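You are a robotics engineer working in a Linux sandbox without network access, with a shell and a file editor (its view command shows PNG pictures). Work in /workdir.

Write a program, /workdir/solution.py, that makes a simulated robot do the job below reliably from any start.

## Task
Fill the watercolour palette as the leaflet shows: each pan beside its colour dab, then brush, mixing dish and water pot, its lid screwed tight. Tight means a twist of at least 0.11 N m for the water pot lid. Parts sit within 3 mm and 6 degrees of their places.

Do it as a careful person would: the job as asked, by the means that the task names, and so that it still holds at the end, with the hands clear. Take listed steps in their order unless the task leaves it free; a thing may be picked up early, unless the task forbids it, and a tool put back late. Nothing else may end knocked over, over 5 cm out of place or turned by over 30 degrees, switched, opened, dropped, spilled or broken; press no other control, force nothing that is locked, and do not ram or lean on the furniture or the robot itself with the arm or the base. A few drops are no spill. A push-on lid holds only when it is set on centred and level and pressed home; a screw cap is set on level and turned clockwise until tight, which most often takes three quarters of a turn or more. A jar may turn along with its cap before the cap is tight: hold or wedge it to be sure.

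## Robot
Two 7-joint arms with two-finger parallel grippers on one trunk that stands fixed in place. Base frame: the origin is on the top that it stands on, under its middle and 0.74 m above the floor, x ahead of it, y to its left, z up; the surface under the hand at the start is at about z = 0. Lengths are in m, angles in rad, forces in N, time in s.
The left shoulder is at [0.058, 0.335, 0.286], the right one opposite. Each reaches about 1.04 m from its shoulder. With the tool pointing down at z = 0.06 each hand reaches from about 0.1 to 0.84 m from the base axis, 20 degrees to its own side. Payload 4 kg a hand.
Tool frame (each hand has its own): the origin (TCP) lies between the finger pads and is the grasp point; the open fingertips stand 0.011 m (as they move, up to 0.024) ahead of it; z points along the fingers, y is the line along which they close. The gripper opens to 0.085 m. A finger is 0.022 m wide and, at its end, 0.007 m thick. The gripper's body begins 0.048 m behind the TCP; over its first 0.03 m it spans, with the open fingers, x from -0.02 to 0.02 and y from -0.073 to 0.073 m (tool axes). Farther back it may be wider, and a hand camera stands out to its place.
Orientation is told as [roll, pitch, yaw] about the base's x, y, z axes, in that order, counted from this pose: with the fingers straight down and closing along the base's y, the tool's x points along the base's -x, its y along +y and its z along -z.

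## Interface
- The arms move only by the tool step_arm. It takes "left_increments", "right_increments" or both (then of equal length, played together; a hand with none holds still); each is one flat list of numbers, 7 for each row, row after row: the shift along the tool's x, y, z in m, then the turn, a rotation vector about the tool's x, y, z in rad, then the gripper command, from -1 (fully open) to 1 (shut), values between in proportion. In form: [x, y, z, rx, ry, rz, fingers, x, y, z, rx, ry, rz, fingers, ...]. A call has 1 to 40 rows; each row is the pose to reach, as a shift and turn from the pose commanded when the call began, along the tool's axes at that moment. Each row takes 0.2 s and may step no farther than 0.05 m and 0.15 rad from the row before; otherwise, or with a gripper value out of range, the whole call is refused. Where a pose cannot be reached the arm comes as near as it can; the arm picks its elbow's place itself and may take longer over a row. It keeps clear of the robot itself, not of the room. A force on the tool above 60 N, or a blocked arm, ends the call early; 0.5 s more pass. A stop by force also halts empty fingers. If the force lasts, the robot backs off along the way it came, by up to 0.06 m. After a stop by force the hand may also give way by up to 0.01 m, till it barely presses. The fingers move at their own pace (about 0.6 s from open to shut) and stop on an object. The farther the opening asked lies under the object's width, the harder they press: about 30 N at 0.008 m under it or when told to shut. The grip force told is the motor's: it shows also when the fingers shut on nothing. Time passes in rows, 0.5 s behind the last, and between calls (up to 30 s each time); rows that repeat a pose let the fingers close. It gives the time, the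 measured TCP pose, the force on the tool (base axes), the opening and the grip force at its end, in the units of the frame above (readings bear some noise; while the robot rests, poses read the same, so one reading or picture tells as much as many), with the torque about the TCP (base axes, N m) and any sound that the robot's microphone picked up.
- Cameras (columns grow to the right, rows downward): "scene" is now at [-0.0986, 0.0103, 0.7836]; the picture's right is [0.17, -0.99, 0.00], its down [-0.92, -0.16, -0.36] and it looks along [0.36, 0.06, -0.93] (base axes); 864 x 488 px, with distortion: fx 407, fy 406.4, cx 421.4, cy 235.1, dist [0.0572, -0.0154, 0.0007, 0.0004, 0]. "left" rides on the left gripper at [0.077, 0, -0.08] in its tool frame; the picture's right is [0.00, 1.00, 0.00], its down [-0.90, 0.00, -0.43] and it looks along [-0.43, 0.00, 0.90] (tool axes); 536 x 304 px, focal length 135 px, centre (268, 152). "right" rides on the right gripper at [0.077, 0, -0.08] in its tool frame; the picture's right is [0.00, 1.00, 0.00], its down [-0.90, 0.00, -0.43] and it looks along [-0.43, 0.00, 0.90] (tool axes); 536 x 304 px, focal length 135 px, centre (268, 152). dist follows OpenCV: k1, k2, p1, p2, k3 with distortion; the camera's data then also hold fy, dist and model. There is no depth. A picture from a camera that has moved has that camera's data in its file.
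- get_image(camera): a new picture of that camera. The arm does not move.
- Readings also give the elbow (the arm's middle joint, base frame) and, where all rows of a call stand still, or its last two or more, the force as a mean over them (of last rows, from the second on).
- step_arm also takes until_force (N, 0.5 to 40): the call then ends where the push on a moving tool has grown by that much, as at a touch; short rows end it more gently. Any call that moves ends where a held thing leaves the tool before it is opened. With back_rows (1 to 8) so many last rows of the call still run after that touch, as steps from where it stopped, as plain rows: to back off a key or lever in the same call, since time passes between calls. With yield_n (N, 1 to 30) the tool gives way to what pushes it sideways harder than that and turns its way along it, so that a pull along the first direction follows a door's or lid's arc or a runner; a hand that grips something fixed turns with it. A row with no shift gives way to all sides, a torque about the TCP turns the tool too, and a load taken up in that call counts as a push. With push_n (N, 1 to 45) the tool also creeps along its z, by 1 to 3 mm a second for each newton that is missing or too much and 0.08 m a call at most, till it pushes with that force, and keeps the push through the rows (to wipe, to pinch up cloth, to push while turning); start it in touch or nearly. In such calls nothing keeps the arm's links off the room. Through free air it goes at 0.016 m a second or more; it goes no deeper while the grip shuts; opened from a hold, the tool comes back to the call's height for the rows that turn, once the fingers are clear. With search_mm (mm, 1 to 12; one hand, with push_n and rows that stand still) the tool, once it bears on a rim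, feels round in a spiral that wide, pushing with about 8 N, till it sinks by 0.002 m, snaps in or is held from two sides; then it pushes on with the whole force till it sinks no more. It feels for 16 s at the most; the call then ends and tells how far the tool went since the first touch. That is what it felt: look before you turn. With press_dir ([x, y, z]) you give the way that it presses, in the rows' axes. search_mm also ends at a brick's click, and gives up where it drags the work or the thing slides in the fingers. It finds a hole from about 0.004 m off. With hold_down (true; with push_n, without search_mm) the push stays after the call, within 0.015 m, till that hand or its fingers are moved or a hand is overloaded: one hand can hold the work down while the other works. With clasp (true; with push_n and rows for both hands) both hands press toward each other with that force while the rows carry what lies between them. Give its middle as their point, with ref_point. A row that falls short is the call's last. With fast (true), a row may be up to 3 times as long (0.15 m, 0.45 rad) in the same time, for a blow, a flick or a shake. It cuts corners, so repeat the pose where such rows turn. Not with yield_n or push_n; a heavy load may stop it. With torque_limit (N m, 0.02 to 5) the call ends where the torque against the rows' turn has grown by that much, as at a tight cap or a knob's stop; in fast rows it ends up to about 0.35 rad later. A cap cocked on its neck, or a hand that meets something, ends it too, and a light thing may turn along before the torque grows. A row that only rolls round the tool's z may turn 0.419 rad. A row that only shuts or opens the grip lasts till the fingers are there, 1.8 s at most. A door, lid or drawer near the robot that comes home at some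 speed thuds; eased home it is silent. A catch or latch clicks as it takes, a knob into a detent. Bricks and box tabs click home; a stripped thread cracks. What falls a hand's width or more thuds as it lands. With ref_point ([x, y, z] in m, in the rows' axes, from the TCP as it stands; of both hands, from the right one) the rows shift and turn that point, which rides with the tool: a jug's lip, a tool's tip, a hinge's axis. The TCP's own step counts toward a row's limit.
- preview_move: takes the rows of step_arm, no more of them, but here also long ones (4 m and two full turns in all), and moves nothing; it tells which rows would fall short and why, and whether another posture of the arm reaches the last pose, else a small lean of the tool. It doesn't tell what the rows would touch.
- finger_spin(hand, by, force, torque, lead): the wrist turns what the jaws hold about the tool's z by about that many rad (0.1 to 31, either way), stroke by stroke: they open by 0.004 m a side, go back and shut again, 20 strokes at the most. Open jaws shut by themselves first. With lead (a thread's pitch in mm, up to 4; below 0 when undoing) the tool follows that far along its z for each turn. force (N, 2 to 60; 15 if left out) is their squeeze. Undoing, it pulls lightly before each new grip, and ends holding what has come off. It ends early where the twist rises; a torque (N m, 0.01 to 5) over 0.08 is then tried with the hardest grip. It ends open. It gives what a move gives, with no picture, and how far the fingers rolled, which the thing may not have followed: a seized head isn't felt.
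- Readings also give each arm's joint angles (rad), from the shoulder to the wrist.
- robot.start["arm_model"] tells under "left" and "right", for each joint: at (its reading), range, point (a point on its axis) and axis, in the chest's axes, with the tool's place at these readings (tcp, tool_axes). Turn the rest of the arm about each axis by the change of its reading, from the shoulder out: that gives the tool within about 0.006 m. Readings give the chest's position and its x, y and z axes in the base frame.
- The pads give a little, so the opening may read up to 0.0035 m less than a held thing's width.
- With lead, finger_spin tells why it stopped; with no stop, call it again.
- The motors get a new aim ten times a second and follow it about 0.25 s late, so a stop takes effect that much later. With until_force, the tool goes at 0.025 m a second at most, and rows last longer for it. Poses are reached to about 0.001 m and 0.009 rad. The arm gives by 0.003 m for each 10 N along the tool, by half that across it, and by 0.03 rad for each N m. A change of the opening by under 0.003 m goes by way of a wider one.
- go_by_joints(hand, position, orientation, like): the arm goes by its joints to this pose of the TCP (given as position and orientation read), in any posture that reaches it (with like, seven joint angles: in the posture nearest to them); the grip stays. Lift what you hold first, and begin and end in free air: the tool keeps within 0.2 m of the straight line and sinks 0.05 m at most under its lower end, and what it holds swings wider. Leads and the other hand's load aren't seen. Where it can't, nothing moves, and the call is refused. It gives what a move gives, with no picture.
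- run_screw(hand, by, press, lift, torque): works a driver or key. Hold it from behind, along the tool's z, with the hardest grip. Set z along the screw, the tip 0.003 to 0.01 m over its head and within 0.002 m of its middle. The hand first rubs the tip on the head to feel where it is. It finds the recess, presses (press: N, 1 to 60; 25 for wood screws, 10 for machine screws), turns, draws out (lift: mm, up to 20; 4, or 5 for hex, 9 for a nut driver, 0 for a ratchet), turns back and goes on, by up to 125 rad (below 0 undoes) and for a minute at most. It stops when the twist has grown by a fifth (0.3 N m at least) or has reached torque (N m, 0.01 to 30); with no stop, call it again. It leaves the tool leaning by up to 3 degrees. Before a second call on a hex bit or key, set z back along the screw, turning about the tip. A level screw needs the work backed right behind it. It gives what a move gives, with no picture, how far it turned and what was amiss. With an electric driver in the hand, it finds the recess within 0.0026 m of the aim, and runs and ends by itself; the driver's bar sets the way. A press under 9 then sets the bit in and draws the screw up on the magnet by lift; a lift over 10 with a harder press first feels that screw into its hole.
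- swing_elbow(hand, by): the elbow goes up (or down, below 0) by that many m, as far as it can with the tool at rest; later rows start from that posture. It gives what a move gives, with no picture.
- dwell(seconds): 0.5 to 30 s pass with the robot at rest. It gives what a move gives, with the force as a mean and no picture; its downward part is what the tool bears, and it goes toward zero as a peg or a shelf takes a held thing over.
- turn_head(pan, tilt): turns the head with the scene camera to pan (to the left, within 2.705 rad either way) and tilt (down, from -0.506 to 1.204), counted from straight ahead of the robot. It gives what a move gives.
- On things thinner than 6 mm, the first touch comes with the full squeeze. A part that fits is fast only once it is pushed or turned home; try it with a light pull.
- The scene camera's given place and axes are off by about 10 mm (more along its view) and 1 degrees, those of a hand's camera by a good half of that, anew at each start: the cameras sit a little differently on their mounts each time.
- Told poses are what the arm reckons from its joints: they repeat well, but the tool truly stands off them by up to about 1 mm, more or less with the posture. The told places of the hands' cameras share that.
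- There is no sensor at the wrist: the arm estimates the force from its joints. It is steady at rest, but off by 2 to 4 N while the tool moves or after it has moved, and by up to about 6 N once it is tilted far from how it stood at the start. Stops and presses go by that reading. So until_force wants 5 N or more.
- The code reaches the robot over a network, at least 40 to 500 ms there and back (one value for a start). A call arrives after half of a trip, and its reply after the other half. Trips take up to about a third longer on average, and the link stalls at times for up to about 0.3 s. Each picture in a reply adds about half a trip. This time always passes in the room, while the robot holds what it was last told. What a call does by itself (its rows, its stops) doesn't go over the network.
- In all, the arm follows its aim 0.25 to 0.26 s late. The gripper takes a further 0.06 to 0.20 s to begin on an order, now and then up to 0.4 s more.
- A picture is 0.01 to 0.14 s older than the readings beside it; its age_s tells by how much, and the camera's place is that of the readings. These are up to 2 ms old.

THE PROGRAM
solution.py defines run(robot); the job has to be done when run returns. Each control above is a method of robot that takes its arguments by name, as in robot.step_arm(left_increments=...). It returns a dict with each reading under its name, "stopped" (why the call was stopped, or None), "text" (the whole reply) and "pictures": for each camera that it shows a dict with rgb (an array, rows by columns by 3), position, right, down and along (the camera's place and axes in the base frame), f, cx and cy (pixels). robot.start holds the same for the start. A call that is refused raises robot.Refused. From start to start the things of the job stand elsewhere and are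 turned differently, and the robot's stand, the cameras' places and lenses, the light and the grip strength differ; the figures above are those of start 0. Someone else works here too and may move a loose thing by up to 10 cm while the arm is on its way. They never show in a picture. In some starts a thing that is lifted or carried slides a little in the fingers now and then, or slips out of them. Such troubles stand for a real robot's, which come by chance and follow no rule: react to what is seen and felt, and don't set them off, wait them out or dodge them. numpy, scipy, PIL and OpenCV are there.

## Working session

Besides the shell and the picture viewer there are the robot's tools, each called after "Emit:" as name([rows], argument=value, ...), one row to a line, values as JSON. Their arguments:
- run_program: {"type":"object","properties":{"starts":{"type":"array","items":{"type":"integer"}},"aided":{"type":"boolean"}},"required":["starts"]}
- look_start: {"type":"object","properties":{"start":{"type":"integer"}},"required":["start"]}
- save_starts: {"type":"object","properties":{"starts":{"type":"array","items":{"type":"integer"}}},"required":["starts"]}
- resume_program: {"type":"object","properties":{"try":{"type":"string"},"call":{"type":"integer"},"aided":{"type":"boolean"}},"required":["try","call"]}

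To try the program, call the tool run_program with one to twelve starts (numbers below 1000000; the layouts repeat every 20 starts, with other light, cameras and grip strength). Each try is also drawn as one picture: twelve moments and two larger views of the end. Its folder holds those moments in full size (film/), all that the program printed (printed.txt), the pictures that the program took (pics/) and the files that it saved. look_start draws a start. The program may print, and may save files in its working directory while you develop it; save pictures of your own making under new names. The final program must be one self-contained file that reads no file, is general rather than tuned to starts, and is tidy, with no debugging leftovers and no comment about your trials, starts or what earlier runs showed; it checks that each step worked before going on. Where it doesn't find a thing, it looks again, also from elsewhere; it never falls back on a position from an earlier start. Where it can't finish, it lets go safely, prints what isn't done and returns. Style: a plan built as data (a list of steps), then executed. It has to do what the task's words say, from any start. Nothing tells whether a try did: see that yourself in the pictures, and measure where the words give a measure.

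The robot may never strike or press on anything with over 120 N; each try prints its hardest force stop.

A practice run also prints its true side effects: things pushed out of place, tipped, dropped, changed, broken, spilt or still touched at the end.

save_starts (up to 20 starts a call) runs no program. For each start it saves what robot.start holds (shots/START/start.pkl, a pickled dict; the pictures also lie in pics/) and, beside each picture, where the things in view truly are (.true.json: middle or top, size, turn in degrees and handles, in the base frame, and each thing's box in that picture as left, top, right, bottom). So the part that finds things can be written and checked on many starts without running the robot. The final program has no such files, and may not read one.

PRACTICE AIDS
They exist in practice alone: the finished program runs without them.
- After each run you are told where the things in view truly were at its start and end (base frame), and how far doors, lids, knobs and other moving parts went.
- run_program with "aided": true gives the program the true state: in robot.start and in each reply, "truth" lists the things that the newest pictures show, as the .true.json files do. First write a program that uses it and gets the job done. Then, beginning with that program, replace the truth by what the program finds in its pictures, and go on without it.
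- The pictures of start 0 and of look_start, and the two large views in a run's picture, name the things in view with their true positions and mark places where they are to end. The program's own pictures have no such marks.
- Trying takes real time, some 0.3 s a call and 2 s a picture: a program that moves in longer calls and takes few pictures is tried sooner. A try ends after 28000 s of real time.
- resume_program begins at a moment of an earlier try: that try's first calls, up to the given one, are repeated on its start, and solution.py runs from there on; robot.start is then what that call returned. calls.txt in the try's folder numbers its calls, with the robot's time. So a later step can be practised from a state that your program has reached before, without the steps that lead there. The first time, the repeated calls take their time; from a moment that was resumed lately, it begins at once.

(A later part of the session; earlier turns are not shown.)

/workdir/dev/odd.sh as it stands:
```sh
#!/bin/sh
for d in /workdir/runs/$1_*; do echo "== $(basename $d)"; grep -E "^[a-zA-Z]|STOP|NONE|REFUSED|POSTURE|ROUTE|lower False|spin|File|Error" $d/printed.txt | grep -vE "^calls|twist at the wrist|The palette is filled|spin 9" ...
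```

Emit:
run_program(starts=[125,119,135,136,137,138,140,141], aided=true)

```text
start 125: the program ran to its end; ended at 1294 s after 674 calls; force stops 0; side effects: none; picture: runs/025_start125/film.png
truly, at the start (base frame, m): paint pan middle [0.388, 0.433, 0.012], turned 46.0 degrees; paint pan middle [0.21, 0.25, 0.006], turned -168.0 degrees; paint pan middle [0.141, -0.081, 0.006], turned 134.0 degrees; paint pan middle [0.305, 0.399, 0.012], turned -59.0 degrees; paint pan middle [0.079, -0.108, 0.006], turned 159.0 degrees; paint pan middle [0.274, 0.324, 0.012], turned 78.0 degrees; paint pan middle [0.444, 0.361, 0.012], turned -134.0 degrees; paint pan middle [0.254, 0.377, 0.012], turned -134.0 degrees; paint pan middle [0.193, -0.123, 0.009], turned 139.0 degrees; paint pan middle [0.323, 0.518, 0.012], turned -60.0 degrees; paint pan middle [0.433, 0.476, 0.012], turned -73.0 degrees; pocket brush middle [0.413, -0.135, 0.018], turned -90.0 degrees; square water pot middle [0.282, -0.059, 0.024], turned 33.0 degrees; mixing dish middle [0.291, -0.293, 0.008], turned -113.0 degrees; water pot lid middle [0.301, -0.147, 0.012], turned -46.0 degrees; paint parts board middle [0.33, 0.425, 0.005], turned -90.0 degrees
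truly, at the end (base frame, m): paint pan middle [0.341, 0.244, 0.024], turned -90.0 degrees; paint pan middle [0.341, 0.222, 0.024], turned 90.0 degrees; paint pan middle [0.341, 0.199, 0.024], turned 90.0 degrees; paint pan middle [0.341, 0.175, 0.024], turned -90.0 degrees; paint pan middle [0.34, 0.152, 0.024], turned -90.0 degrees; paint pan middle [0.341, 0.129, 0.024], turned 91.0 degrees; paint pan middle [0.278, 0.245, 0.024], turned 90.0 degrees; paint pan middle [0.278, 0.222, 0.024], turned -90.0 degrees; paint pan middle [0.278, 0.198, 0.024], turned 89.0 degrees; paint pan middle [0.278, 0.175, 0.024], turned 90.0 degrees; paint pan middle [0.278, 0.152, 0.024], turned -90.0 degrees; paint pan middle [0.278, 0.128, 0.024], turned -90.0 degrees; pocket brush middle [0.309, 0.177, 0.03], turned -90.0 degrees; square water pot middle [0.342, 0.073, 0.036], turned -1.0 degrees; mixing dish middle [0.278, 0.073, 0.026], turned -112.0 degrees; water pot lid middle [0.342, 0.073, 0.053], turned 33.0 degrees
                                                                                                                                                                                                                                                                                                                                                                                                                                                                                                                                                                                                                                                                                                                                                                                                                                                                                                                                                                                                                                                                                                                                                                                                                                                                                                                                                                                                                       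                                                                                                                                                                                                                                                                                                                                                                                                                                                                                                                                                                                                                                                                                                                                                                                                                                                                                                                                                                                                                                                                                                                                     
calls 674 sim 1293.5 real 2066 cpu 230

start 119: the program ran to its end; ended at 1231 s after 672 calls; force stops 0; side effects: none; picture: runs/025_start119/film.png
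truly, at the start (base frame, m): paint pan middle [0.373, 0.314, 0.012], turned 22.0 degrees; paint pan middle [0.226, 0.282, 0.012], turned -61.0 degrees; paint pan middle [0.288, -0.181, 0.012], turned 27.0 degrees; paint pan middle [0.33, 0.325, 0.012], turned -81.0 degrees; paint pan middle [0.179, 0.367, 0.006], turned -70.0 degrees; paint pan middle [0.205, -0.359, 0.006], turned -148.0 degrees; paint pan middle [0.335, 0.221, 0.012], turned 65.0 degrees; paint pan middle [0.453, 0.231, 0.012], turned -23.0 degrees; paint pan middle [0.252, 0.325, 0.012], turned -81.0 degrees; paint pan middle [0.239, -0.219, 0.012], turned 165.0 degrees; paint pan middle [0.33, 0.397, 0.012], turned -95.0 degrees; paint pan middle [0.455, 0.379, 0.011], turned -126.0 degrees; pocket brush middle [0.413, -0.235, 0.018], turned -90.0 degrees; square water pot middle [0.339, -0.131, 0.024], turned -10.0 degrees; mixing dish middle [0.333, -0.297, 0.014], turned -90.0 degrees; water pot lid middle [0.357, -0.237, 0.012], turned -169.0 degrees
truly, at the end (base frame, m): paint pan middle [0.342, 0.144, 0.024], turned 90.0 degrees; paint pan middle [0.342, 0.121, 0.024], turned -91.0 degrees; paint pan middle [0.342, 0.098, 0.024], turned 90.0 degrees; paint pan middle [0.341, 0.075, 0.024], turned 90.0 degrees; paint pan middle [0.341, 0.052, 0.024], turned -90.0 degrees; paint pan middle [0.341, 0.028, 0.024], turned -91.0 degrees; paint pan middle [0.28, 0.145, 0.024], turned -90.0 degrees; paint pan middle [0.279, 0.122, 0.024], turned -90.0 degrees; paint pan middle [0.279, 0.099, 0.024], turned -90.0 degrees; paint pan middle [0.278, 0.075, 0.024], turned 90.0 degrees; paint pan middle [0.279, 0.052, 0.024], turned -90.0 degrees; paint pan middle [0.279, 0.029, 0.024],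 turned 89.0 degrees; pocket brush middle [0.31, 0.077, 0.03], turned -91.0 degrees; square water pot middle [0.341, -0.027, 0.036], turned -1.0 degrees; mixing dish middle [0.278, -0.027, 0.026], turned -98.0 degrees; water pot lid middle [0.341, -0.027, 0.053], turned 21.0 degrees
                                                                                                                                                                                                                                                                                                                                                                                                                                                                                                                                                                                                                                                                                                                                                                                                                                                                                                                                                                                                                                                                                                                                                                                                                                                                                                                                                                                                                                                                                                                                                                                                                                                                                                                                                                                                                                                                                                                                                                                                                                                                                                                                                                                                    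                                                                                                                                                                                                                                                                                                                                                        
calls 672 sim 1230.6 real 2030 cpu 244

start 135: the program ran to its end; ended at 1449 s after 747 calls; force stops 0; side effects: none; picture: runs/025_start135/film.png
truly, at the start (base frame, m): paint pan middle [0.463, 0.416, 0.01], turned -138.0 degrees; paint pan middle [0.195, 0.364, 0.009], turned 144.0 degrees; paint pan middle [0.208, -0.031, 0.006], turned -125.0 degrees; paint pan middle [0.359, 0.442, 0.012], turned 169.0 degrees; paint pan middle [0.23, 0.512, 0.012], turned 88.0 degrees; paint pan middle [0.1, -0.168, 0.006], turned 102.0 degrees; paint pan middle [0.327, 0.385, 0.012], turned 90.0 degrees; paint pan middle [0.466, 0.326, 0.01], turned -47.0 degrees; paint pan middle [0.214, 0.425, 0.012], turned 55.0 degrees; paint pan middle [0.1, -0.007, 0.006], turned -92.0 degrees; paint pan middle [0.328, 0.525, 0.012], turned -49.0 degrees; paint pan middle [0.445, 0.525, 0.012], turned 118.0 degrees; pocket brush middle [0.457, -0.132, 0.018], turned -91.0 degrees; square water pot middle [0.393, -0.06, 0.024], turned -73.0 degrees; mixing dish middle [0.412, -0.313, 0.008], turned 116.0 degrees; water pot lid middle [0.357, -0.148, 0.012], turned -53.0 degrees
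truly, at the end (base frame, m): paint pan middle [0.345, 0.244, 0.024], turned 88.0 degrees; paint pan middle [0.344, 0.221, 0.024], turned 88.0 degrees; paint pan middle [0.344, 0.198, 0.024], turned -92.0 degrees; paint pan middle [0.343, 0.175, 0.024], turned 88.0 degrees; paint pan middle [0.342, 0.151, 0.024], turned 88.0 degrees; paint pan middle [0.341, 0.129, 0.024], turned 88.0 degrees; paint pan middle [0.283, 0.246, 0.024], turned -92.0 degrees; paint pan middle [0.282, 0.223, 0.024], turned -92.0 degrees; paint pan middle [0.281, 0.2, 0.024], turned -92.0 degrees; paint pan middle [0.281, 0.177, 0.024], turned -92.0 degrees; paint pan middle [0.28, 0.153, 0.024], turned -92.0 degrees; paint pan middle [0.279, 0.131, 0.024], turned 88.0 degrees; pocket brush middle [0.312, 0.178, 0.03], turned -92.0 degrees; square water pot middle [0.34, 0.073, 0.036], turned -92.0 degrees; mixing dish middle [0.276, 0.075, 0.026], turned -176.0 degrees; water pot lid middle [0.34, 0.073, 0.053], turned 155.0 degrees
                                                                                                                                                                                                                                                                                                                                                                                                                                                                                                                                                                                                                                                                                                                                                                                                                                                                                                                                                                                                                                                                                                                                                                                                                                                                                                                                                                                                                         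                                                                                                                                                                                                                                                                                                                                                                                                                                                                                                                                                                                                                                                                                                                                                                                                                                                                                                                                                                                                                                                                                                                                   
calls 747 sim 1449.4 real 2318 cpu 290

start 136: the program ran to its end; ended at 1265 s after 680 calls; force stops 0; side effects: none; picture: runs/025_start136/film.png
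truly, at the start (base frame, m): paint pan middle [0.46, 0.229, 0.01], turned -32.0 degrees; paint pan middle [0.205, 0.183, 0.011], turned 135.0 degrees; paint pan middle [0.165, -0.259, 0.006], turned -53.0 degrees; paint pan middle [0.349, 0.271, 0.012], turned 173.0 degrees; paint pan middle [0.266, 0.377, 0.012], turned 135.0 degrees; paint pan middle [0.283, -0.461, 0.006], turned 19.0 degrees; paint pan middle [0.36, 0.189, 0.012], turned -171.0 degrees; paint pan middle [0.429, 0.106, 0.006], turned -6.0 degrees; paint pan middle [0.202, 0.23, 0.01], turned 158.0 degrees; paint pan middle [0.235, -0.286, 0.012], turned -42.0 degrees; paint pan middle [0.321, 0.364, 0.012], turned 24.0 degrees; paint pan middle [0.415, 0.303, 0.012], turned -25.0 degrees; pocket brush middle [0.413, -0.285, 0.018], turned -90.0 degrees; square water pot middle [0.306, -0.201, 0.024], turned -65.0 degrees; mixing dish middle [0.322, -0.344, 0.014], turned 44.0 degrees; water pot lid middle [0.35, -0.259, 0.012], turned 164.0 degrees
truly, at the end (base frame, m): paint pan middle [0.341, 0.095, 0.024], turned -90.0 degrees; paint pan middle [0.341, 0.071, 0.024], turned 90.0 degrees; paint pan middle [0.341, 0.048, 0.024], turned -90.0 degrees; paint pan middle [0.341, 0.025, 0.024], turned 90.0 degrees; paint pan middle [0.341, 0.001, 0.024], turned 90.0 degrees; paint pan middle [0.341, -0.022, 0.024], turned 90.0 degrees; paint pan middle [0.279, 0.094, 0.024], turned -90.0 degrees; paint pan middle [0.279, 0.071, 0.024], turned -90.0 degrees; paint pan middle [0.279, 0.048, 0.024], turned 90.0 degrees; paint pan middle [0.279, 0.024, 0.024], turned 90.0 degrees; paint pan middle [0.279, 0.002, 0.024], turned -90.0 degrees; paint pan middle [0.279, -0.021, 0.024], turned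 -90.0 degrees; pocket brush middle [0.31, 0.028, 0.03], turned -90.0 degrees; square water pot middle [0.342, -0.077, 0.036], turned -91.0 degrees; mixing dish middle [0.278, -0.078, 0.026], turned 90.0 degrees; water pot lid middle [0.342, -0.077, 0.053], turned 15.0 degrees
                                                                                                                                                                                                                                                                                                                                                                                                                                                                                                                                                                                                                                                                                                                                                                                                                                                                                                                                                                                                                                                                                                                                                                                                                                                                                                                                                                                                                                                                                                                                                                                                                                                                                                                                                                                                                                                                                                                                                                                                                                                                                                                                                                                                          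                                                                                                                                                                                                                                                                                                                                                  
calls 680 sim 1264.5 real 2003 cpu 202

start 137: the program ran to its end; ended at 2000 s after 1128 calls; force stops 0; side effects: paints pot is still touched; picture: runs/025_start137/film.png
truly, at the start (base frame, m): paint pan middle [0.489, 0.253, 0.006], turned 2.0 degrees; paint pan middle [0.246, 0.2, 0.012], turned -116.0 degrees; paint pan middle [0.149, -0.186, 0.006], turned 104.0 degrees; paint pan middle [0.327, 0.225, 0.012], turned -85.0 degrees; paint pan middle [0.253, 0.302, 0.012], turned -84.0 degrees; paint pan middle [0.321, 0.166, 0.012], turned -103.0 degrees; paint pan middle [0.539, 0.225, 0.006], turned 167.0 degrees; paint pan middle [0.28, 0.237, 0.012], turned -88.0 degrees; paint pan middle [0.196, -0.269, 0.006], turned -121.0 degrees; paint pan middle [0.383, 0.306, 0.012], turned 100.0 degrees; paint pan middle [0.565, 0.29, 0.006], turned -159.0 degrees; pocket brush middle [0.448, -0.333, 0.018], turned -83.0 degrees; square water pot middle [0.358, -0.259, 0.024], turned -83.0 degrees; mixing dish middle [0.395, -0.414, 0.014], turned 46.0 degrees; water pot lid middle [0.356, -0.328, 0.012], turned -173.0 degrees; palette leaflet middle [0.62, -0.022, 0.133], turned -92.0 degrees
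truly, at the end (base frame, m): paint pan middle [0.339, 0.045, 0.024], turned 91.0 degrees; paint pan middle [0.339, 0.022, 0.024], turned 91.0 degrees; paint pan middle [0.34, -0.001, 0.024], turned 91.0 degrees; paint pan middle [0.34, -0.025, 0.024], turned -89.0 degrees; paint pan middle [0.34, -0.048, 0.024], turned -89.0 degrees; paint pan middle [0.34, -0.071, 0.024], turned -90.0 degrees; paint pan middle [0.277, 0.045, 0.024], turned -89.0 degrees; paint pan middle [0.277, 0.021, 0.024], turned 90.0 degrees; paint pan middle [0.277, -0.002, 0.024], turned -89.0 degrees; paint pan middle [0.277, -0.026, 0.024], turned -90.0 degrees; paint pan middle [0.278, -0.048, 0.024], turned 91.0 degrees; paint pan middle [0.278, -0.072, 0.024], turned 90.0 degrees; pocket brush middle [0.308, -0.022, 0.03], turned -89.0 degrees; square water pot middle [0.343, -0.128, 0.065], turned -89.0 degrees; mixing dish middle [0.278, -0.127, 0.026], turned 97.0 degrees; water pot lid middle [0.356, -0.328, 0.012], turned -173.0 degrees
                                                                                                                                                                                                                                                                                                                                                                                                                                                                                                                                                                                                                                                                                                                                                                                                                                                                                                                                                                                                                                                                                                                                                                                                                                                                                                                                                                                                             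                                                                                                                                                                                                                                                                                                                                                                                                                                                                                                                                                                                                                                                                                                                                                                                                                                                                                                                                                                                                                                                                                                                                              
calls 1128 sim 2000.3 real 3116 cpu 370

start 138: the program ran to its end; ended at 1023 s after 531 calls; force stops 0; side effects: none; picture: runs/025_start138/film.png
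truly, at the start (base frame, m): paint pan middle [0.408, 0.225, 0.012], turned -93.0 degrees; paint pan middle [0.116, 0.09, 0.006], turned -150.0 degrees; paint pan middle [0.191, -0.097, 0.006], turned 105.0 degrees; paint pan middle [0.299, 0.242, 0.012], turned -176.0 degrees; paint pan middle [0.128, 0.23, 0.006], turned 102.0 degrees; paint pan middle [0.233, -0.423, 0.012], turned 101.0 degrees; paint pan middle [0.316, 0.167, 0.012], turned -121.0 degrees; paint pan middle [0.373, 0.147, 0.012], turned -86.0 degrees; paint pan middle [0.239, 0.187, 0.012], turned 161.0 degrees; paint pan middle [0.146, -0.206, 0.006], turned -156.0 degrees; paint pan middle [0.33, 0.297, 0.012], turned -95.0 degrees; paint pan middle [0.363, 0.258, 0.012], turned 106.0 degrees; pocket brush middle [0.43, -0.371, 0.018], turned -95.0 degrees; square water pot middle [0.288, -0.265, 0.024], turned 43.0 degrees; mixing dish middle [0.346, -0.426, 0.014], turned -95.0 degrees; water pot lid middle [0.28, -0.32, 0.012], turned 103.0 degrees
truly, at the end (base frame, m): paint pan middle [0.34, 0.045, 0.024], turned -90.0 degrees; paint pan middle [0.341, 0.022, 0.024], turned 90.0 degrees; paint pan middle [0.341, -0.002, 0.024], turned 89.0 degrees; paint pan middle [0.341, -0.025, 0.024], turned -90.0 degrees; paint pan middle [0.341, -0.048, 0.024], turned 90.0 degrees; paint pan middle [0.341, -0.072, 0.024], turned -90.0 degrees; paint pan middle [0.279, 0.044, 0.024], turned -90.0 degrees; paint pan middle [0.278, 0.022, 0.024], turned -90.0 degrees; paint pan middle [0.279, -0.002, 0.024], turned 90.0 degrees; paint pan middle [0.278, -0.025, 0.024], turned -90.0 degrees; paint pan middle [0.278, -0.048, 0.024], turned -90.0 degrees; paint pan middle [0.278, -0.072, 0.024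], turned 90.0 degrees; pocket brush middle [0.309, -0.022, 0.03], turned -90.0 degrees; square water pot middle [0.342, -0.127, 0.036], turned 91.0 degrees; mixing dish middle [0.277, -0.127, 0.026], turned -38.0 degrees; water pot lid middle [0.342, -0.127, 0.053], turned -42.0 degrees
                                                                                                                                                                                                                                                                                                                                                                                                                                                                                                                                                                                                                                                                                                                                                                                                                                                                                                                                                                                                                                                                                                                                                                                                                                                                                                                                                                                                                                                                                                                                                                                                                                                                                                                                                                                                                                                                                                                                                                                                                                                                                                                                                                                               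                                                                                                                                                                                                                                                                                                                                                             
calls 531 sim 1023.0 real 1607 cpu 140

start 140: the program ran to its end; ended at 1370 s after 781 calls; force stops 0; side effects: none; picture: runs/025_start140/film.png
truly, at the start (base frame, m): paint pan middle [0.43, 0.335, 0.012], turned -93.0 degrees; paint pan middle [0.147, 0.206, 0.006], turned -37.0 degrees; paint pan middle [0.173, -0.171, 0.006], turned -28.0 degrees; paint pan middle [0.363, 0.323, 0.012], turned -126.0 degrees; paint pan middle [0.217, -0.302, 0.012], turned 134.0 degrees; paint pan middle [0.304, 0.289, 0.012], turned 5.0 degrees; paint pan middle [0.418, 0.233, 0.012], turned -33.0 degrees; paint pan middle [0.178, 0.344, 0.006], turned 3.0 degrees; paint pan middle [0.234, -0.252, 0.012], turned -139.0 degrees; paint pan middle [0.344, 0.38, 0.012], turned 81.0 degrees; paint pan middle [0.401, 0.426, 0.012], turned -72.0 degrees; pocket brush middle [0.413, -0.235, 0.018], turned -90.0 degrees; square water pot middle [0.333, -0.15, 0.024], turned -90.0 degrees; mixing dish middle [0.366, -0.301, 0.014], turned -82.0 degrees; water pot lid middle [0.333, -0.222, 0.012], turned -90.0 degrees; paint parts board middle [0.352, 0.334, 0.005], turned -89.0 degrees
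truly, at the end (base frame, m): paint pan middle [0.34, 0.145, 0.024], turned -90.0 degrees; paint pan middle [0.341, 0.122, 0.024], turned -90.0 degrees; paint pan middle [0.341, 0.098, 0.024], turned -90.0 degrees; paint pan middle [0.341, 0.075, 0.024], turned 90.0 degrees; paint pan middle [0.34, 0.052, 0.024], turned -90.0 degrees; paint pan middle [0.341, 0.029, 0.024], turned 90.0 degrees; paint pan middle [0.279, 0.145, 0.024], turned -90.0 degrees; paint pan middle [0.279, 0.121, 0.024], turned -90.0 degrees; paint pan middle [0.278, 0.098, 0.024], turned -91.0 degrees; paint pan middle [0.278, 0.075, 0.024], turned -90.0 degrees; paint pan middle [0.279, 0.051, 0.024], turned -90.0 degrees; paint pan middle [0.279, 0.029, 0.024], turned -91.0 degrees; pocket brush middle [0.31, 0.077, 0.03], turned -90.0 degrees; square water pot middle [0.342, -0.027, 0.036], turned -90.0 degrees; mixing dish middle [0.278, -0.027, 0.026], turned -75.0 degrees; water pot lid middle [0.342, -0.027, 0.053], turned 95.0 degrees
                                                                                                                                                                                                                                                                                                                                                                                                                                                                                                                                                                                                                                                                                                                                                                                                                                                                                                                                                                                                                                                                                                                                                                                                                                                                                                                                                                                                                  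                                                                                                                                                                                                                                                                                                                                                                                                                                                                                                                                                                                                                                                                                                                                                                                                                                                                                                                                                                                                                                                                                                                                          
calls 781 sim 1370.5 real 2260 cpu 275

start 141: the program ran to its end; ended at 1150 s after 656 calls; force stops 0; side effects: none; picture: runs/025_start141/film.png
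truly, at the start (base frame, m): paint pan middle [0.431, 0.247, 0.012], turned 90.0 degrees; paint pan middle [0.2, 0.155, 0.01], turned 95.0 degrees; paint pan middle [0.168, -0.25, 0.006], turned -178.0 degrees; paint pan middle [0.352, 0.197, 0.012], turned -109.0 degrees; paint pan middle [0.065, 0.232, 0.006], turned 21.0 degrees; paint pan middle [0.376, -0.504, 0.006], turned 64.0 degrees; paint pan middle [0.289, 0.175, 0.012], turned -68.0 degrees; paint pan middle [0.433, 0.174, 0.012], turned -23.0 degrees; paint pan middle [0.192, 0.214, 0.006], turned -85.0 degrees; paint pan middle [0.228, -0.34, 0.012], turned -165.0 degrees; paint pan middle [0.296, 0.297, 0.012], turned -119.0 degrees; paint pan middle [0.376, 0.303, 0.012], turned 159.0 degrees; pocket brush middle [0.427, -0.324, 0.018], turned -92.0 degrees; square water pot middle [0.326, -0.252, 0.024], turned 10.0 degrees; mixing dish middle [0.345, -0.383, 0.014], turned -92.0 degrees; water pot lid middle [0.382, -0.308, 0.012], turned 26.0 degrees
truly, at the end (base frame, m): paint pan middle [0.341, 0.045, 0.024], turned 90.0 degrees; paint pan middle [0.341, 0.021, 0.024], turned 90.0 degrees; paint pan middle [0.341, -0.002, 0.024], turned 90.0 degrees; paint pan middle [0.341, -0.025, 0.024], turned 90.0 degrees; paint pan middle [0.341, -0.049, 0.024], turned 90.0 degrees; paint pan middle [0.341, -0.072, 0.024], turned 90.0 degrees; paint pan middle [0.278, 0.044, 0.024], turned -90.0 degrees; paint pan middle [0.278, 0.022, 0.024], turned -90.0 degrees; paint pan middle [0.278, -0.002, 0.024], turned -90.0 degrees; paint pan middle [0.279, -0.025, 0.024], turned -90.0 degrees; paint pan middle [0.278, -0.048, 0.024], turned 90.0 degrees; paint pan middle [0.278, -0.071, 0.024],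 turned 90.0 degrees; pocket brush middle [0.31, -0.022, 0.03], turned -90.0 degrees; square water pot middle [0.342, -0.127, 0.036], turned 1.0 degrees; mixing dish middle [0.278, -0.126, 0.026], turned -30.0 degrees; water pot lid middle [0.342, -0.127, 0.053], turned -127.0 degrees
                                                                                                                                                                                                                                                                                                                                                                                                                                                                                                                                                                                                                                                                                                                                                                                                                                                                                                                                                                                                                                                                                                                                                                                                                                                                                                                                                                                                                                                                                                                                                                                                                                                                                                                                                                                                                                                                                                                                                                                                                                                                                                                                                                                                  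                                                                                                                                                                                                                                                                                                                                                          
calls 656 sim 1150.2 real 1871 cpu 196
```

```bash
cd /workdir; ls dev; dev/odd.sh 025 200 40 | head -150
```

```text
ba.pkl
ba0.py
ba1.py
ba2.py
base.py
build.sh
costs.py
crop.py
dbg.py
e1.py
e2.py
e3.py
e4.py
e5.py
e6.py
e7.py
ed.py
geo.py
geo2.py
heads.pkl
lg.py
mk_heads.py
mk_old.py
mk_set.py
mont.py
odd.sh
old.py
old18
old20
old21
p1_geometry.py
p2_things.py
p3_vision.py
p4_parts.py
p5_room.py
p6_arm.py
p7_plan.py
p8_bench.py
p9_job.py
pc.py
press.py
py
rs.py
scenes.pkl
show.py
sol.py
sol_old.py
t34.py
t_ab.py
t_ab2.py
t_b119.py
t_board.py
t_br.py
t_br2.py
t_col.py
t_cov.py
t_dab2.py
t_det.py
t_fit.py
t_h.py
t_h2.py
t_hand.py
t_lost.py
t_o114.py
t_old.py
t_old2.py
t_old3.py
t_pal.py
t_plan.py
t_re.py
t_red.py
t_regrip.py
t_room.py
t_route.py
t_set.py
t_sit.py
t_v.py
t_white.py
t_wr.py
t_x.py
unused.py
v_br.py
v_d.py
v_d2.py
viz.py
x_drop.py
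x_drop2.py
x_drop3.py
x_flip.py
x_off.py
== 025_start119
  [228 408s] ROUTE gap 1 at 4/6 left [473.5 227.   56.9] y69 t26.9 solid [604.6  12.3 124.7] [ 25. 216. 155.]
put green: the fingers met something on the way down
  [236 420s] ROUTE gap 0 at 24/26 left [481.7 223.7  76.4] y-111 t26.9 solid [604.6  12.3 124.7] [ 25. 216. 155.]
put black: gone
  [442 802s] measure black NONE at [502.8 -83.6  16.9] y13 t98.8| err [ 161.8 -111.6   -7.1] y13 true t0
put black: gone
  [446 809s] measure black NONE at [502.8 -83.6  16.9] y13 t98.8| err [ 161.8 -111.6   -7.1] y13 true t0
put black: gone
  [640 1121s] measure pot NONE at [340.9 -27.7  36. ] y90 t0.0| err [-0.1 -0.7  0. ] y-0 true t0
put pot: gone
== 025_start125
put orange: the fingers did not close on it
  [176 364s] measure black NONE at [ 87.2 460.1  10.8] y-66 t20.1| err [-11.8  30.1   4.8] y4 true t0
put brown: the fingers did not close on it
  [429 802s] measure brown NONE at [ 193.3 -123.5    9.8] y49 t15.0| err [ 68.3 -69.5   3.8] y-3 true t0
put brown: gone
  [605 1112s] STOP stopped in row 11 (left hand): the held thing left the tool []
put lid: stopped in row 11 (left hand): the held thing left the tool
  [643 1223s] spin 11.449 [0.3424, 0.0734, 0.0753]
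  [664 1261s] measure grey NONE at [278.1 152.1  24. ] y0 t0.0| err [0.1 0.1 0. ] y0 true t0
== 025_start135
  [197 390s] measure purple NONE at [271.3  38.5  24.4] y-33 t178.4| err [ -69.7 -159.5    0.4] y-32 true t0
  [278 530s] STOP stopped in row 5 (left hand): the held thing left the tool []
put pink: stopped in row 5 (left hand): the held thing left the tool
  [510 988s] measure brown NONE at [508.5 -28.9  18.1] y90 t100.7| err [ 167.5 -157.9   -5.9] y0 true t0
put brown: gone
  [514 996s] measure brown NONE at [508.5 -28.9  18.1] y90 t100.7| err [ 167.5 -157.9   -5.9] y0 true t0
put brown: gone
== 025_start136
  [40 114s] measure orange NONE at [206.1 183.8   6. ] y46 t0.4| err [  4.1 -46.2  -4. ] y-22 true t18
put orange: gone
  [67 175s] ROUTE gap -2 at 8/10 right [467.9 210.   76.2] y-123 t16.0 solid [575.  -43.5 124.7] [ 25. 216. 155.]
  [70 184s] ROUTE gap 1 at 2/4 right [463.3 212.7  56.9] y-123 t15.4 solid [575.  -43.5 124.7] [ 25. 216. 155.]
  [481 871s] measure black NONE at [ 354.5 -264.2   12. ] y-150 t0.0| err [-38.5  51.8  -8. ] y-25 true t30
== 025_start137
  [162 329s] measure blue NONE at [252.3  85.6  33.4] y-92 t90.9| err [-88.7  40.6   9.4] y-2 true t0
  [264 532s] STOP stopped in row 9 (left hand): the held thing left the tool []
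put ochre: stopped in row 9 (left hand): the held thing left the tool
      5 put brush: it does not sit in its place
     10 put pot: too long
Not done: put pot; put lid; inspect dish lid; inspect yellow orange red pink purple blue teal green ochre brown grey black brush; withdraw
== 025_start138
== 025_start140
  [147 276s] STOP stopped in row 16 (left hand): the held thing left the tool []
put purple: stopped in row 16 (left hand): the held thing left the tool
put purple: gone
  [169 321s] measure grey NONE at [365.5 254.9  12. ] y-162 t0.0| err [ 0.5 -0.1  0. ] y-2 true t180
  [234 437s] measure dish NONE at [ 230.6 -328.1   13.5] y-42 t0.0| err [-135.4  -27.1   -0.5] y40 true t0
  [360 660s] measure grey NONE at [281.5 139.6  24. ] y-1 t0.0| err [ 2.5 18.6  0. ] y-1 true t0
put teal: gone
put ochre: the fingers did not close on it
  [392 714s] measure ochre NONE at [177.3 343.6   6. ] y93 t0.0| err [ -7.7 -88.4   0. ] y0 true t0
put ochre: gone
  [451 803s] STOP stopped in row 8 (left hand): the held thing left the tool []
put grey: stopped in row 8 (left hand): the held thing left the tool
  [456 809s] measure black NONE at [355.9 350.1  12. ] y168 t0.0| err [-0.1  0.1  0. ] y-4 true t0
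  [484 855s] STOP stopped in row 6 (left hand): the held thing left the tool []
put brown: stopped in row 6 (left hand): the held thing left the tool
put brush: it does not sit in its place
== 025_start141
put pink: the fingers did not close on it
  [397 669s] measure black NONE at [295.1 298.8  12. ] y156 t0.0| err [-0.9  1.8  0. ] y5 true t0
```

```bash
cd /workdir; grep -n "brush" runs/025_start137/printed.txt | cut -c1-220 | head -120; tail -20 runs/025_start137/printed.txt | cut -c1-200
```

```text
4:  [34 81s] stock 9.7s lid(356,-324)1.4 dish(393,-408)1.6 purple(253,301)1.7 pink(327,225)1.8 grey(383,307)1.9 teal(322,166)2.5 brown(197,-266)2.6 orange(246,200)3.1 ochre(281,236)3.1 yellow(491,254)3.2 green(542,227)3.
60:  [198 414s] measure brush [ 447.8 -333.2   18.9] y8 t1.0 c0.12  | err [-0.2 -0.2  0.9] y1 true t9
138:  [387 735s] plan brush left w9 lean15/15 play14 c0.3/2.5  1.9s
139:  [391 746s] measure brush [ 448.1 -332.9   18.1] y8 t0.2 c0.19  | err [0.1 0.1 0.1] y1 true t9
140:  [391 746s] plan brush left w9 lean15/15 play14 c0.3/2.2  0.3s
141:  [397 762s] load brush | err [-0.2  0.5  1. ] y0 true t15
142:  [397 762s] OFFSET brush [ 0.  -3.8  1. ]
143:  [405 773s] measure brush [309.6 -25.2  33.1] y1 t1.7 c0.19  | err [-0.4  0.8  3.1] y1 true t15
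144:  [409 781s] measure brush [309.7 -25.5  33.2] y0 t2.3 c0.31  | err [-0.3  0.5  3.2] y0 true t15
145:  [409 781s] plan brush left w9 lean2/0 play5 c0.0/1.8  0.3s
146:  [413 789s] measure brush [309.7 -25.7  32.9] y1 t1.9 c0.25  | err [-0.3  0.3  2.9] y1 true t15
147:  [413 789s] plan brush left w9 lean0/0 play5 c0.0/1.8  0.3s
148:  [417 797s] measure brush [309.7 -25.5  33.2] y1 t1.8 c0.28  | err [-0.3  0.5  3.2] y1 true t15
149:  [417 797s] plan brush left w9 lean0/0 play5 c0.0/1.8  0.3s
150:  [417 797s] plan brush left w9 lean0/0 play5 c0.0/1.8  0.3s
151:  [423 808s] load brush | err [-0.2  0.6  2.8] y0 true t17
153:  [436 824s] measure brush [309.3 -20.7  33.8] y0 t2.5 c0.26  | err [ 0.3 -0.7  3.8] y0 true t15
154:  [440 832s] measure brush [309.1 -20.4  34. ] y0 t2.6 c0.28  | err [ 0.1 -0.4  4. ] y0 true t15
155:  [440 832s] plan brush left w9 lean3/0 play5 c0.0/1.9  0.3s
156:  [444 841s] measure brush [309.2 -20.3  33.9] y0 t2.4 c0.19  | err [ 0.2 -0.3  3.9] y0 true t15
157:  [444 841s] plan brush left w9 lean2/0 play5 c0.0/1.9  0.3s
158:  [448 849s] measure brush [309.4 -20.2  33.3] y0 t2.4 c0.19  | err [ 0.4 -0.2  3.3] y0 true t15
159:  [448 849s] plan brush left w9 lean2/0 play5 c0.0/1.9  0.3s
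160:  [448 849s] plan brush left w9 lean2/0 play5 c0.0/1.9  0.3s
161:  [454 861s] load brush | err [0.1 0.1 3.5] y0 true t17
163:  [463 872s] measure brush [309.3 -21.5  33.4] y0 t2.7 c0.35  | err [ 0.3 -0.5  3.4] y0 true t9
164:  [467 880s] measure brush [309.1 -21.6  33.8] y0 t2.5 c0.23  | err [ 0.1 -0.6  3.8] y0 true t9
165:  [467 880s] plan brush left w9 lean3/0 play5 c0.0/1.9  0.3s
166:  [471 888s] measure brush [309.1 -21.5  33.8] y0 t2.3 c0.23  | err [ 0.1 -0.5  3.8] y0 true t9
167:  [471 888s] plan brush left w9 lean2/0 play5 c0.0/1.9  0.3s
168:  [475 897s] measure brush [309.4 -21.2  33.3] y0 t2.4 c0.28  | err [ 0.4 -0.2  3.3] y0 true t9
169:  [475 897s] plan brush left w9 lean2/0 play5 c0.0/1.8  0.3s
170:  [475 897s] plan brush left w9 lean2/0 play5 c0.0/1.8  0.3s
171:  [481 908s] load brush | err [-0.3  0.1  3.4] y0 true t10
173:  [490 920s] measure brush [309.6 -21.6  33.3] y0 t2.2 c0.21  | err [-0.4 -0.6  3.3] y0 true t9
174:put brush: it does not sit in its place
175:  [494 928s] measure brush [309.6 -21.2  33.6] y0 t1.5 c0.18  | err [-0.4 -0.2  3.6] y0 true t9
176:  [494 928s] plan brush left w9 lean0/0 play5 c0.0/1.8  0.2s
177:  [498 937s] measure brush [309.8 -21.3  33.5] y0 t1.5 c0.19  | err [-0.2 -0.3  3.5] y0 true t9
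178:  [498 937s] plan brush left w9 lean0/0 play5 c0.0/1.8  0.3s
179:  [502 945s] measure brush [309.7 -21.3  33.2] y0 t2.0 c0.16  | err [-0.3 -0.3  3.2] y0 true t9
180:  [502 945s] plan brush left w9 lean2/0 play5 c0.0/1.8  0.3s
181:  [502 945s] plan brush left w9 lean2/0 play5 c0.0/1.8  0.3s
182:  [508 957s] load brush | err [0.4 0.7 2.8] y0 true t11
184:  [517 969s] measure brush [309.5 -21.8  33.3] y0 t1.4 c0.23  | err [0.5 0.2 3.3] y0 true t9
185:  [521 977s] measure brush [309.4 -21.8  33.9] y0 t2.6 c0.18  | err [0.4 0.2 3.9] y0 true t9
186:  [521 977s] plan brush left w9 lean3/0 play5 c0.0/1.8  0.3s
187:  [525 985s] measure brush [309.3 -21.8  33.9] y0 t2.6 c0.17  | err [0.3 0.2 3.9] y0 true t9
188:  [525 985s] plan brush left w9 lean3/0 play5 c0.0/1.8  0.3s
189:  [529 994s] measure brush [309.5 -21.9  33.4] y0 t1.7 c0.15  | err [0.5 0.1 3.4] y0 true t9
190:  [529 994s] plan brush left w9 lean2/0 play5 c0.0/1.8  0.3s
191:  [529 994s] plan brush left w9 lean2/0 play5 c0.0/1.8  0.3s
192:  [535 1004s] load brush | err [ 0.3 -0.   3.4] y0 true t11
194:  [544 1016s] measure brush [309.4 -21.5  33.2] y0 t0.9 c0.19  | err [-0.6  0.5  3.2] y0 true t9
195:  [548 1024s] measure brush [309.3 -21.4  33.8] y0 t2.1 c0.16  | err [-0.7  0.6  3.8] y0 true t9
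196:  [548 1024s] plan brush left w9 lean2/0 play5 c0.0/1.8  0.3s
197:  [552 1032s] measure brush [309.2 -21.5  34. ] y0 t2.2 c0.21  | err [-0.8  0.5  4. ] y0 true t9
198:  [552 1032s] plan brush left w9 lean0/0 play5 c0.0/1.8  0.3s
199:  [556 1041s] measure brush [309.6 -21.6  33. ] y0 t1.7 c0.17  | err [-0.4  0.4  3. ] y0 true t9
200:  [556 1041s] plan brush left w9 lean0/0 play5 c0.0/1.8  0.2s
201:  [556 1041s] plan brush left w9 lean0/0 play5 c0.0/1.8  0.2s
202:  [562 1052s] load brush | err [ 0.4 -0.2  2.6] y0 true t13
204:  [571 1064s] measure brush [309.3 -21.8  33.3] y0 t2.1 c0.23  | err [0.3 0.2 3.3] y0 true t9
205:  [575 1072s] measure brush [309.3 -21.8  33.4] y0 t2.1 c0.24  | err [0.3 0.2 3.4] y0 true t9
206:  [575 1072s] plan brush left w9 lean0/0 play5 c0.0/1.8  0.3s
207:  [579 1080s] measure brush [309.3 -21.8  33.3] y0 t2.2 c0.26  | err [0.3 0.2 3.3] y0 true t9
208:  [579 1080s] plan brush left w9 lean0/0 play5 c0.0/1.8  0.3s
209:  [583 1089s] measure brush [309.4 -21.3  33.4] y0 t2.1 c0.22  | err [0.4 0.7 3.4] y0 true t9
210:  [583 1089s] plan brush left w9 lean0/0 play5 c0.0/1.8  0.3s
211:  [583 1089s] plan brush left w9 lean0/0 play5 c0.0/1.8  0.3s
212:  [589 1100s] load brush | err [0.2 0.  3.2] y0 true t15
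214:  [610 1126s] measure brush [309.3 -22.1  33. ] y0 t1.4 c0.15  | err [-0.7 -0.1  3. ] y0 true t27
215:put brush: it does not sit in its place
216:  [614 1134s] measure brush [309.8 -22.1  32.6] y1 t1.1 c0.15  | err [-0.2 -0.1  2.6] y1 true t27
217:  [614 1134s] plan brush left w9 lean0/0 play5 c0.0/1.8  0.3s
218:  [618 1142s] measure brush [309.7 -22.   32.6] y1 t1.3 c0.15  | err [-0.3 -0.   2.6] y1 true t27
219:  [618 1142s] plan brush left w9 lean0/0 play5 c0.0/1.8  0.3s
220:  [622 1150s] measure brush [309.8 -22.2  33.1] y1 t0.9 c0.17  | err [-0.2 -0.2  3.1] y1 true t27
221:  [622 1150s] plan brush left w9 lean0/0 play5 c0.0/1.8  0.3s
222:  [622 1150s] plan brush left w9 lean0/0 play5 c0.0/1.8  0.3s
223:  [628 1161s] load brush | err [ 0.2 -1.1  3.7] y0 true t31
225:  [665 1204s] measure brush [308.9 -20.6  33.6] y0 t1.9 c0.23  | err [-0.1 -0.6  3.6] y0 true t27
226:  [669 1212s] measure brush [308.9 -20.4  32.9] y1 t2.1 c0.26  | err [-0.1 -0.4  2.9] y1 true t27
227:  [669 1212s] plan brush left w9 lean0/0 play5 c0.0/1.8  0.3s
228:  [673 1220s] measure brush [309.1 -20.5  32.7] y1 t2.2 c0.27  | err [ 0.1 -0.5  2.7] y1 true t27
229:  [673 1220s] plan brush left w9 lean0/0 play5 c0.0/1.8  0.3s
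230:  [677 1228s] measure brush [309.3 -20.5  33. ] y1 t2.4 c0.33  | err [ 0.3 -0.5  3. ] y1 true t27
231:  [677 1228s] plan brush left w9 lean2/0 play5 c0.0/1.8  0.2s
232:  [677 1228s] plan brush left w9 lean2/0 play5 c0.0/1.8  0.3s
233:  [683 1240s] load brush | err [0.3 0.3 3.2] y-1 true t27
235:  [692 1252s] measure brush [309.2 -21.1  33.5] y0 t1.7 c0.23  | err [ 0.2 -0.1  3.5] y0 true t27
236:  [696 1260s] measure brush [309.1 -21.4  33.6] y0 t2.6 c0.15  | err [ 0.1 -0.4  3.6] y0 true t27
237:  [696 1260s] plan brush left w9 lean3/0 play5 c0.0/1.8  0.3s
238:  [700 1267s] measure brush [309.1 -21.1  33.1] y0 t2.0 c0.16  | err [ 0.1 -0.1  3.1] y0 true t27
239:  [700 1267s] plan brush left w9 lean0/0 play5 c0.0/1.8  0.3s
240:  [704 1276s] measure brush [309.1 -21.1  33.7] y0 t2.2 c0.26  | err [ 0.1 -0.1  3.7] y0 true t27
241:  [704 1276s] plan brush left w9 lean0/0 play5 c0.0/1.8  0.3s
242:  [704 1276s] plan brush left w9 lean0/0 play5 c0.0/1.8  0.3s
243:  [710 1287s] load brush | err [0.1 0.5 3.3] y0 true t23
245:  [747 1330s] measure brush [309.3 -21.7  33.7] y0 t1.8 c0.13  | err [-0.7  0.3  3.7] y0 true t27
246:  [751 1337s] measure brush [309.3 -21.8  33. ] y0 t1.8 c0.13  | err [-0.7  0.2  3. ] y0 true t27
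247:  [751 1337s] plan brush left w9 lean2/0 play5 c0.0/1.8  0.3s
248:  [755 1345s] measure brush [309.5 -21.7  33.1] y0 t1.4 c0.14  | err [-0.5  0.3  3.1] y0 true t27
249:  [755 1345s] plan brush left w9 lean0/0 play5 c0.0/1.8  0.3s
250:  [759 1353s] measure brush [309.6 -21.9  33. ] y0 t2.1 c0.13  | err [-0.4  0.1  3. ] y0 true t27
251:  [759 1353s] plan brush left w9 lean0/0 play5 c0.0/1.8  0.3s
252:  [759 1353s] plan brush left w9 lean0/0 play5 c0.0/1.8  0.3s
253:  [765 1363s] load brush | err [-0.3  0.5  2.7] y0 true t25
255:  [774 1375s] measure brush [308.9 -21.8  33.5] y0 t2.3 c0.35  | err [-0.1  0.2  3.5] y0 true t27
256:put brush: it does not sit in its place
257:  [778 1383s] measure brush [309.  -21.9  33.5] y0 t2.7 c0.24  | err [0.  0.1 3.5] y0 true t27
258:  [778 1383s] plan brush left w9 lean3/0 play5 c0.0/1.9  0.3s
259:  [782 1391s] measure brush [309.1 -21.8  33.4] y0 t2.7 c0.30  | err [0.1 0.2 3.4] y0 true t27
260:  [782 1391s] plan brush left w9 lean3/0 play5 c0.0/1.9  0.3s
261:  [786 1399s] measure brush [308.9 -21.9  33.8] y1 t2.8 c0.21  | err [-0.1  0.1  3.8] y1 true t27
262:  [786 1399s] plan brush left w9 lean3/0 play5 c0.0/1.9  0.3s
263:  [786 1399s] plan brush left w9 lean3/0 play5 c0.0/1.9  0.3s
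264:  [792 1411s] load brush | err [-0.2  0.   3.9] y0 true t27
266:  [809 1432s] measure brush [309.5 -21.7  32.7] y0 t1.2 c0.18  | err [-0.5  0.3  2.7] y0 true t27
267:  [813 1440s] measure brush [309.4 -21.9  33.2] y0 t1.7 c0.14  | err [-0.6  0.1  3.2] y0 true t27
  [1106 1965s] plan pot right w36 lean0/0 play14 c0.4/0.6  0.0s
  [1112 1976s] held pot [-0.3  0.2  0.3] [-0.1 -3.9 -0.5] m0.80 prior | err [-0.   0.4  0.8] y-0 true t1
  [1112 1976s] load pot | err [-0.   0.2  0.9] y-0 true t1
  [1112 1976s] OFFSET pot [-3.9 -0.8 13. ]
  [1120 1986s] measure pot [ 338.3 -127.    39.6] y-90 t12.7 c0.24  | err [ 0.3  0.  -0.4] y-1 true t16
  [1124 1992s] measure pot [ 338.3 -126.9   39.5] y-90 t11.8 c0.35  | err [ 0.3  0.1 -0.5] y-1 true t16
  [1124 1992s] plan pot right w36 lean12/0 play14 c0.5/0.7  0.0s
put pot: too long
put pot: too long
put pot: too long
put pot: too long
put pot: too long
put pot: too long
put pot: too long
put pot: too long
put pot: too long
put pot: too long
Not done: put pot; put lid; inspect dish lid; inspect yellow orange red pink purple blue teal green ochre brown grey black brush; withdraw
                                                                                                                                                                                                        
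calls 1128 sim 2000.3 real 3116 cpu 370
```

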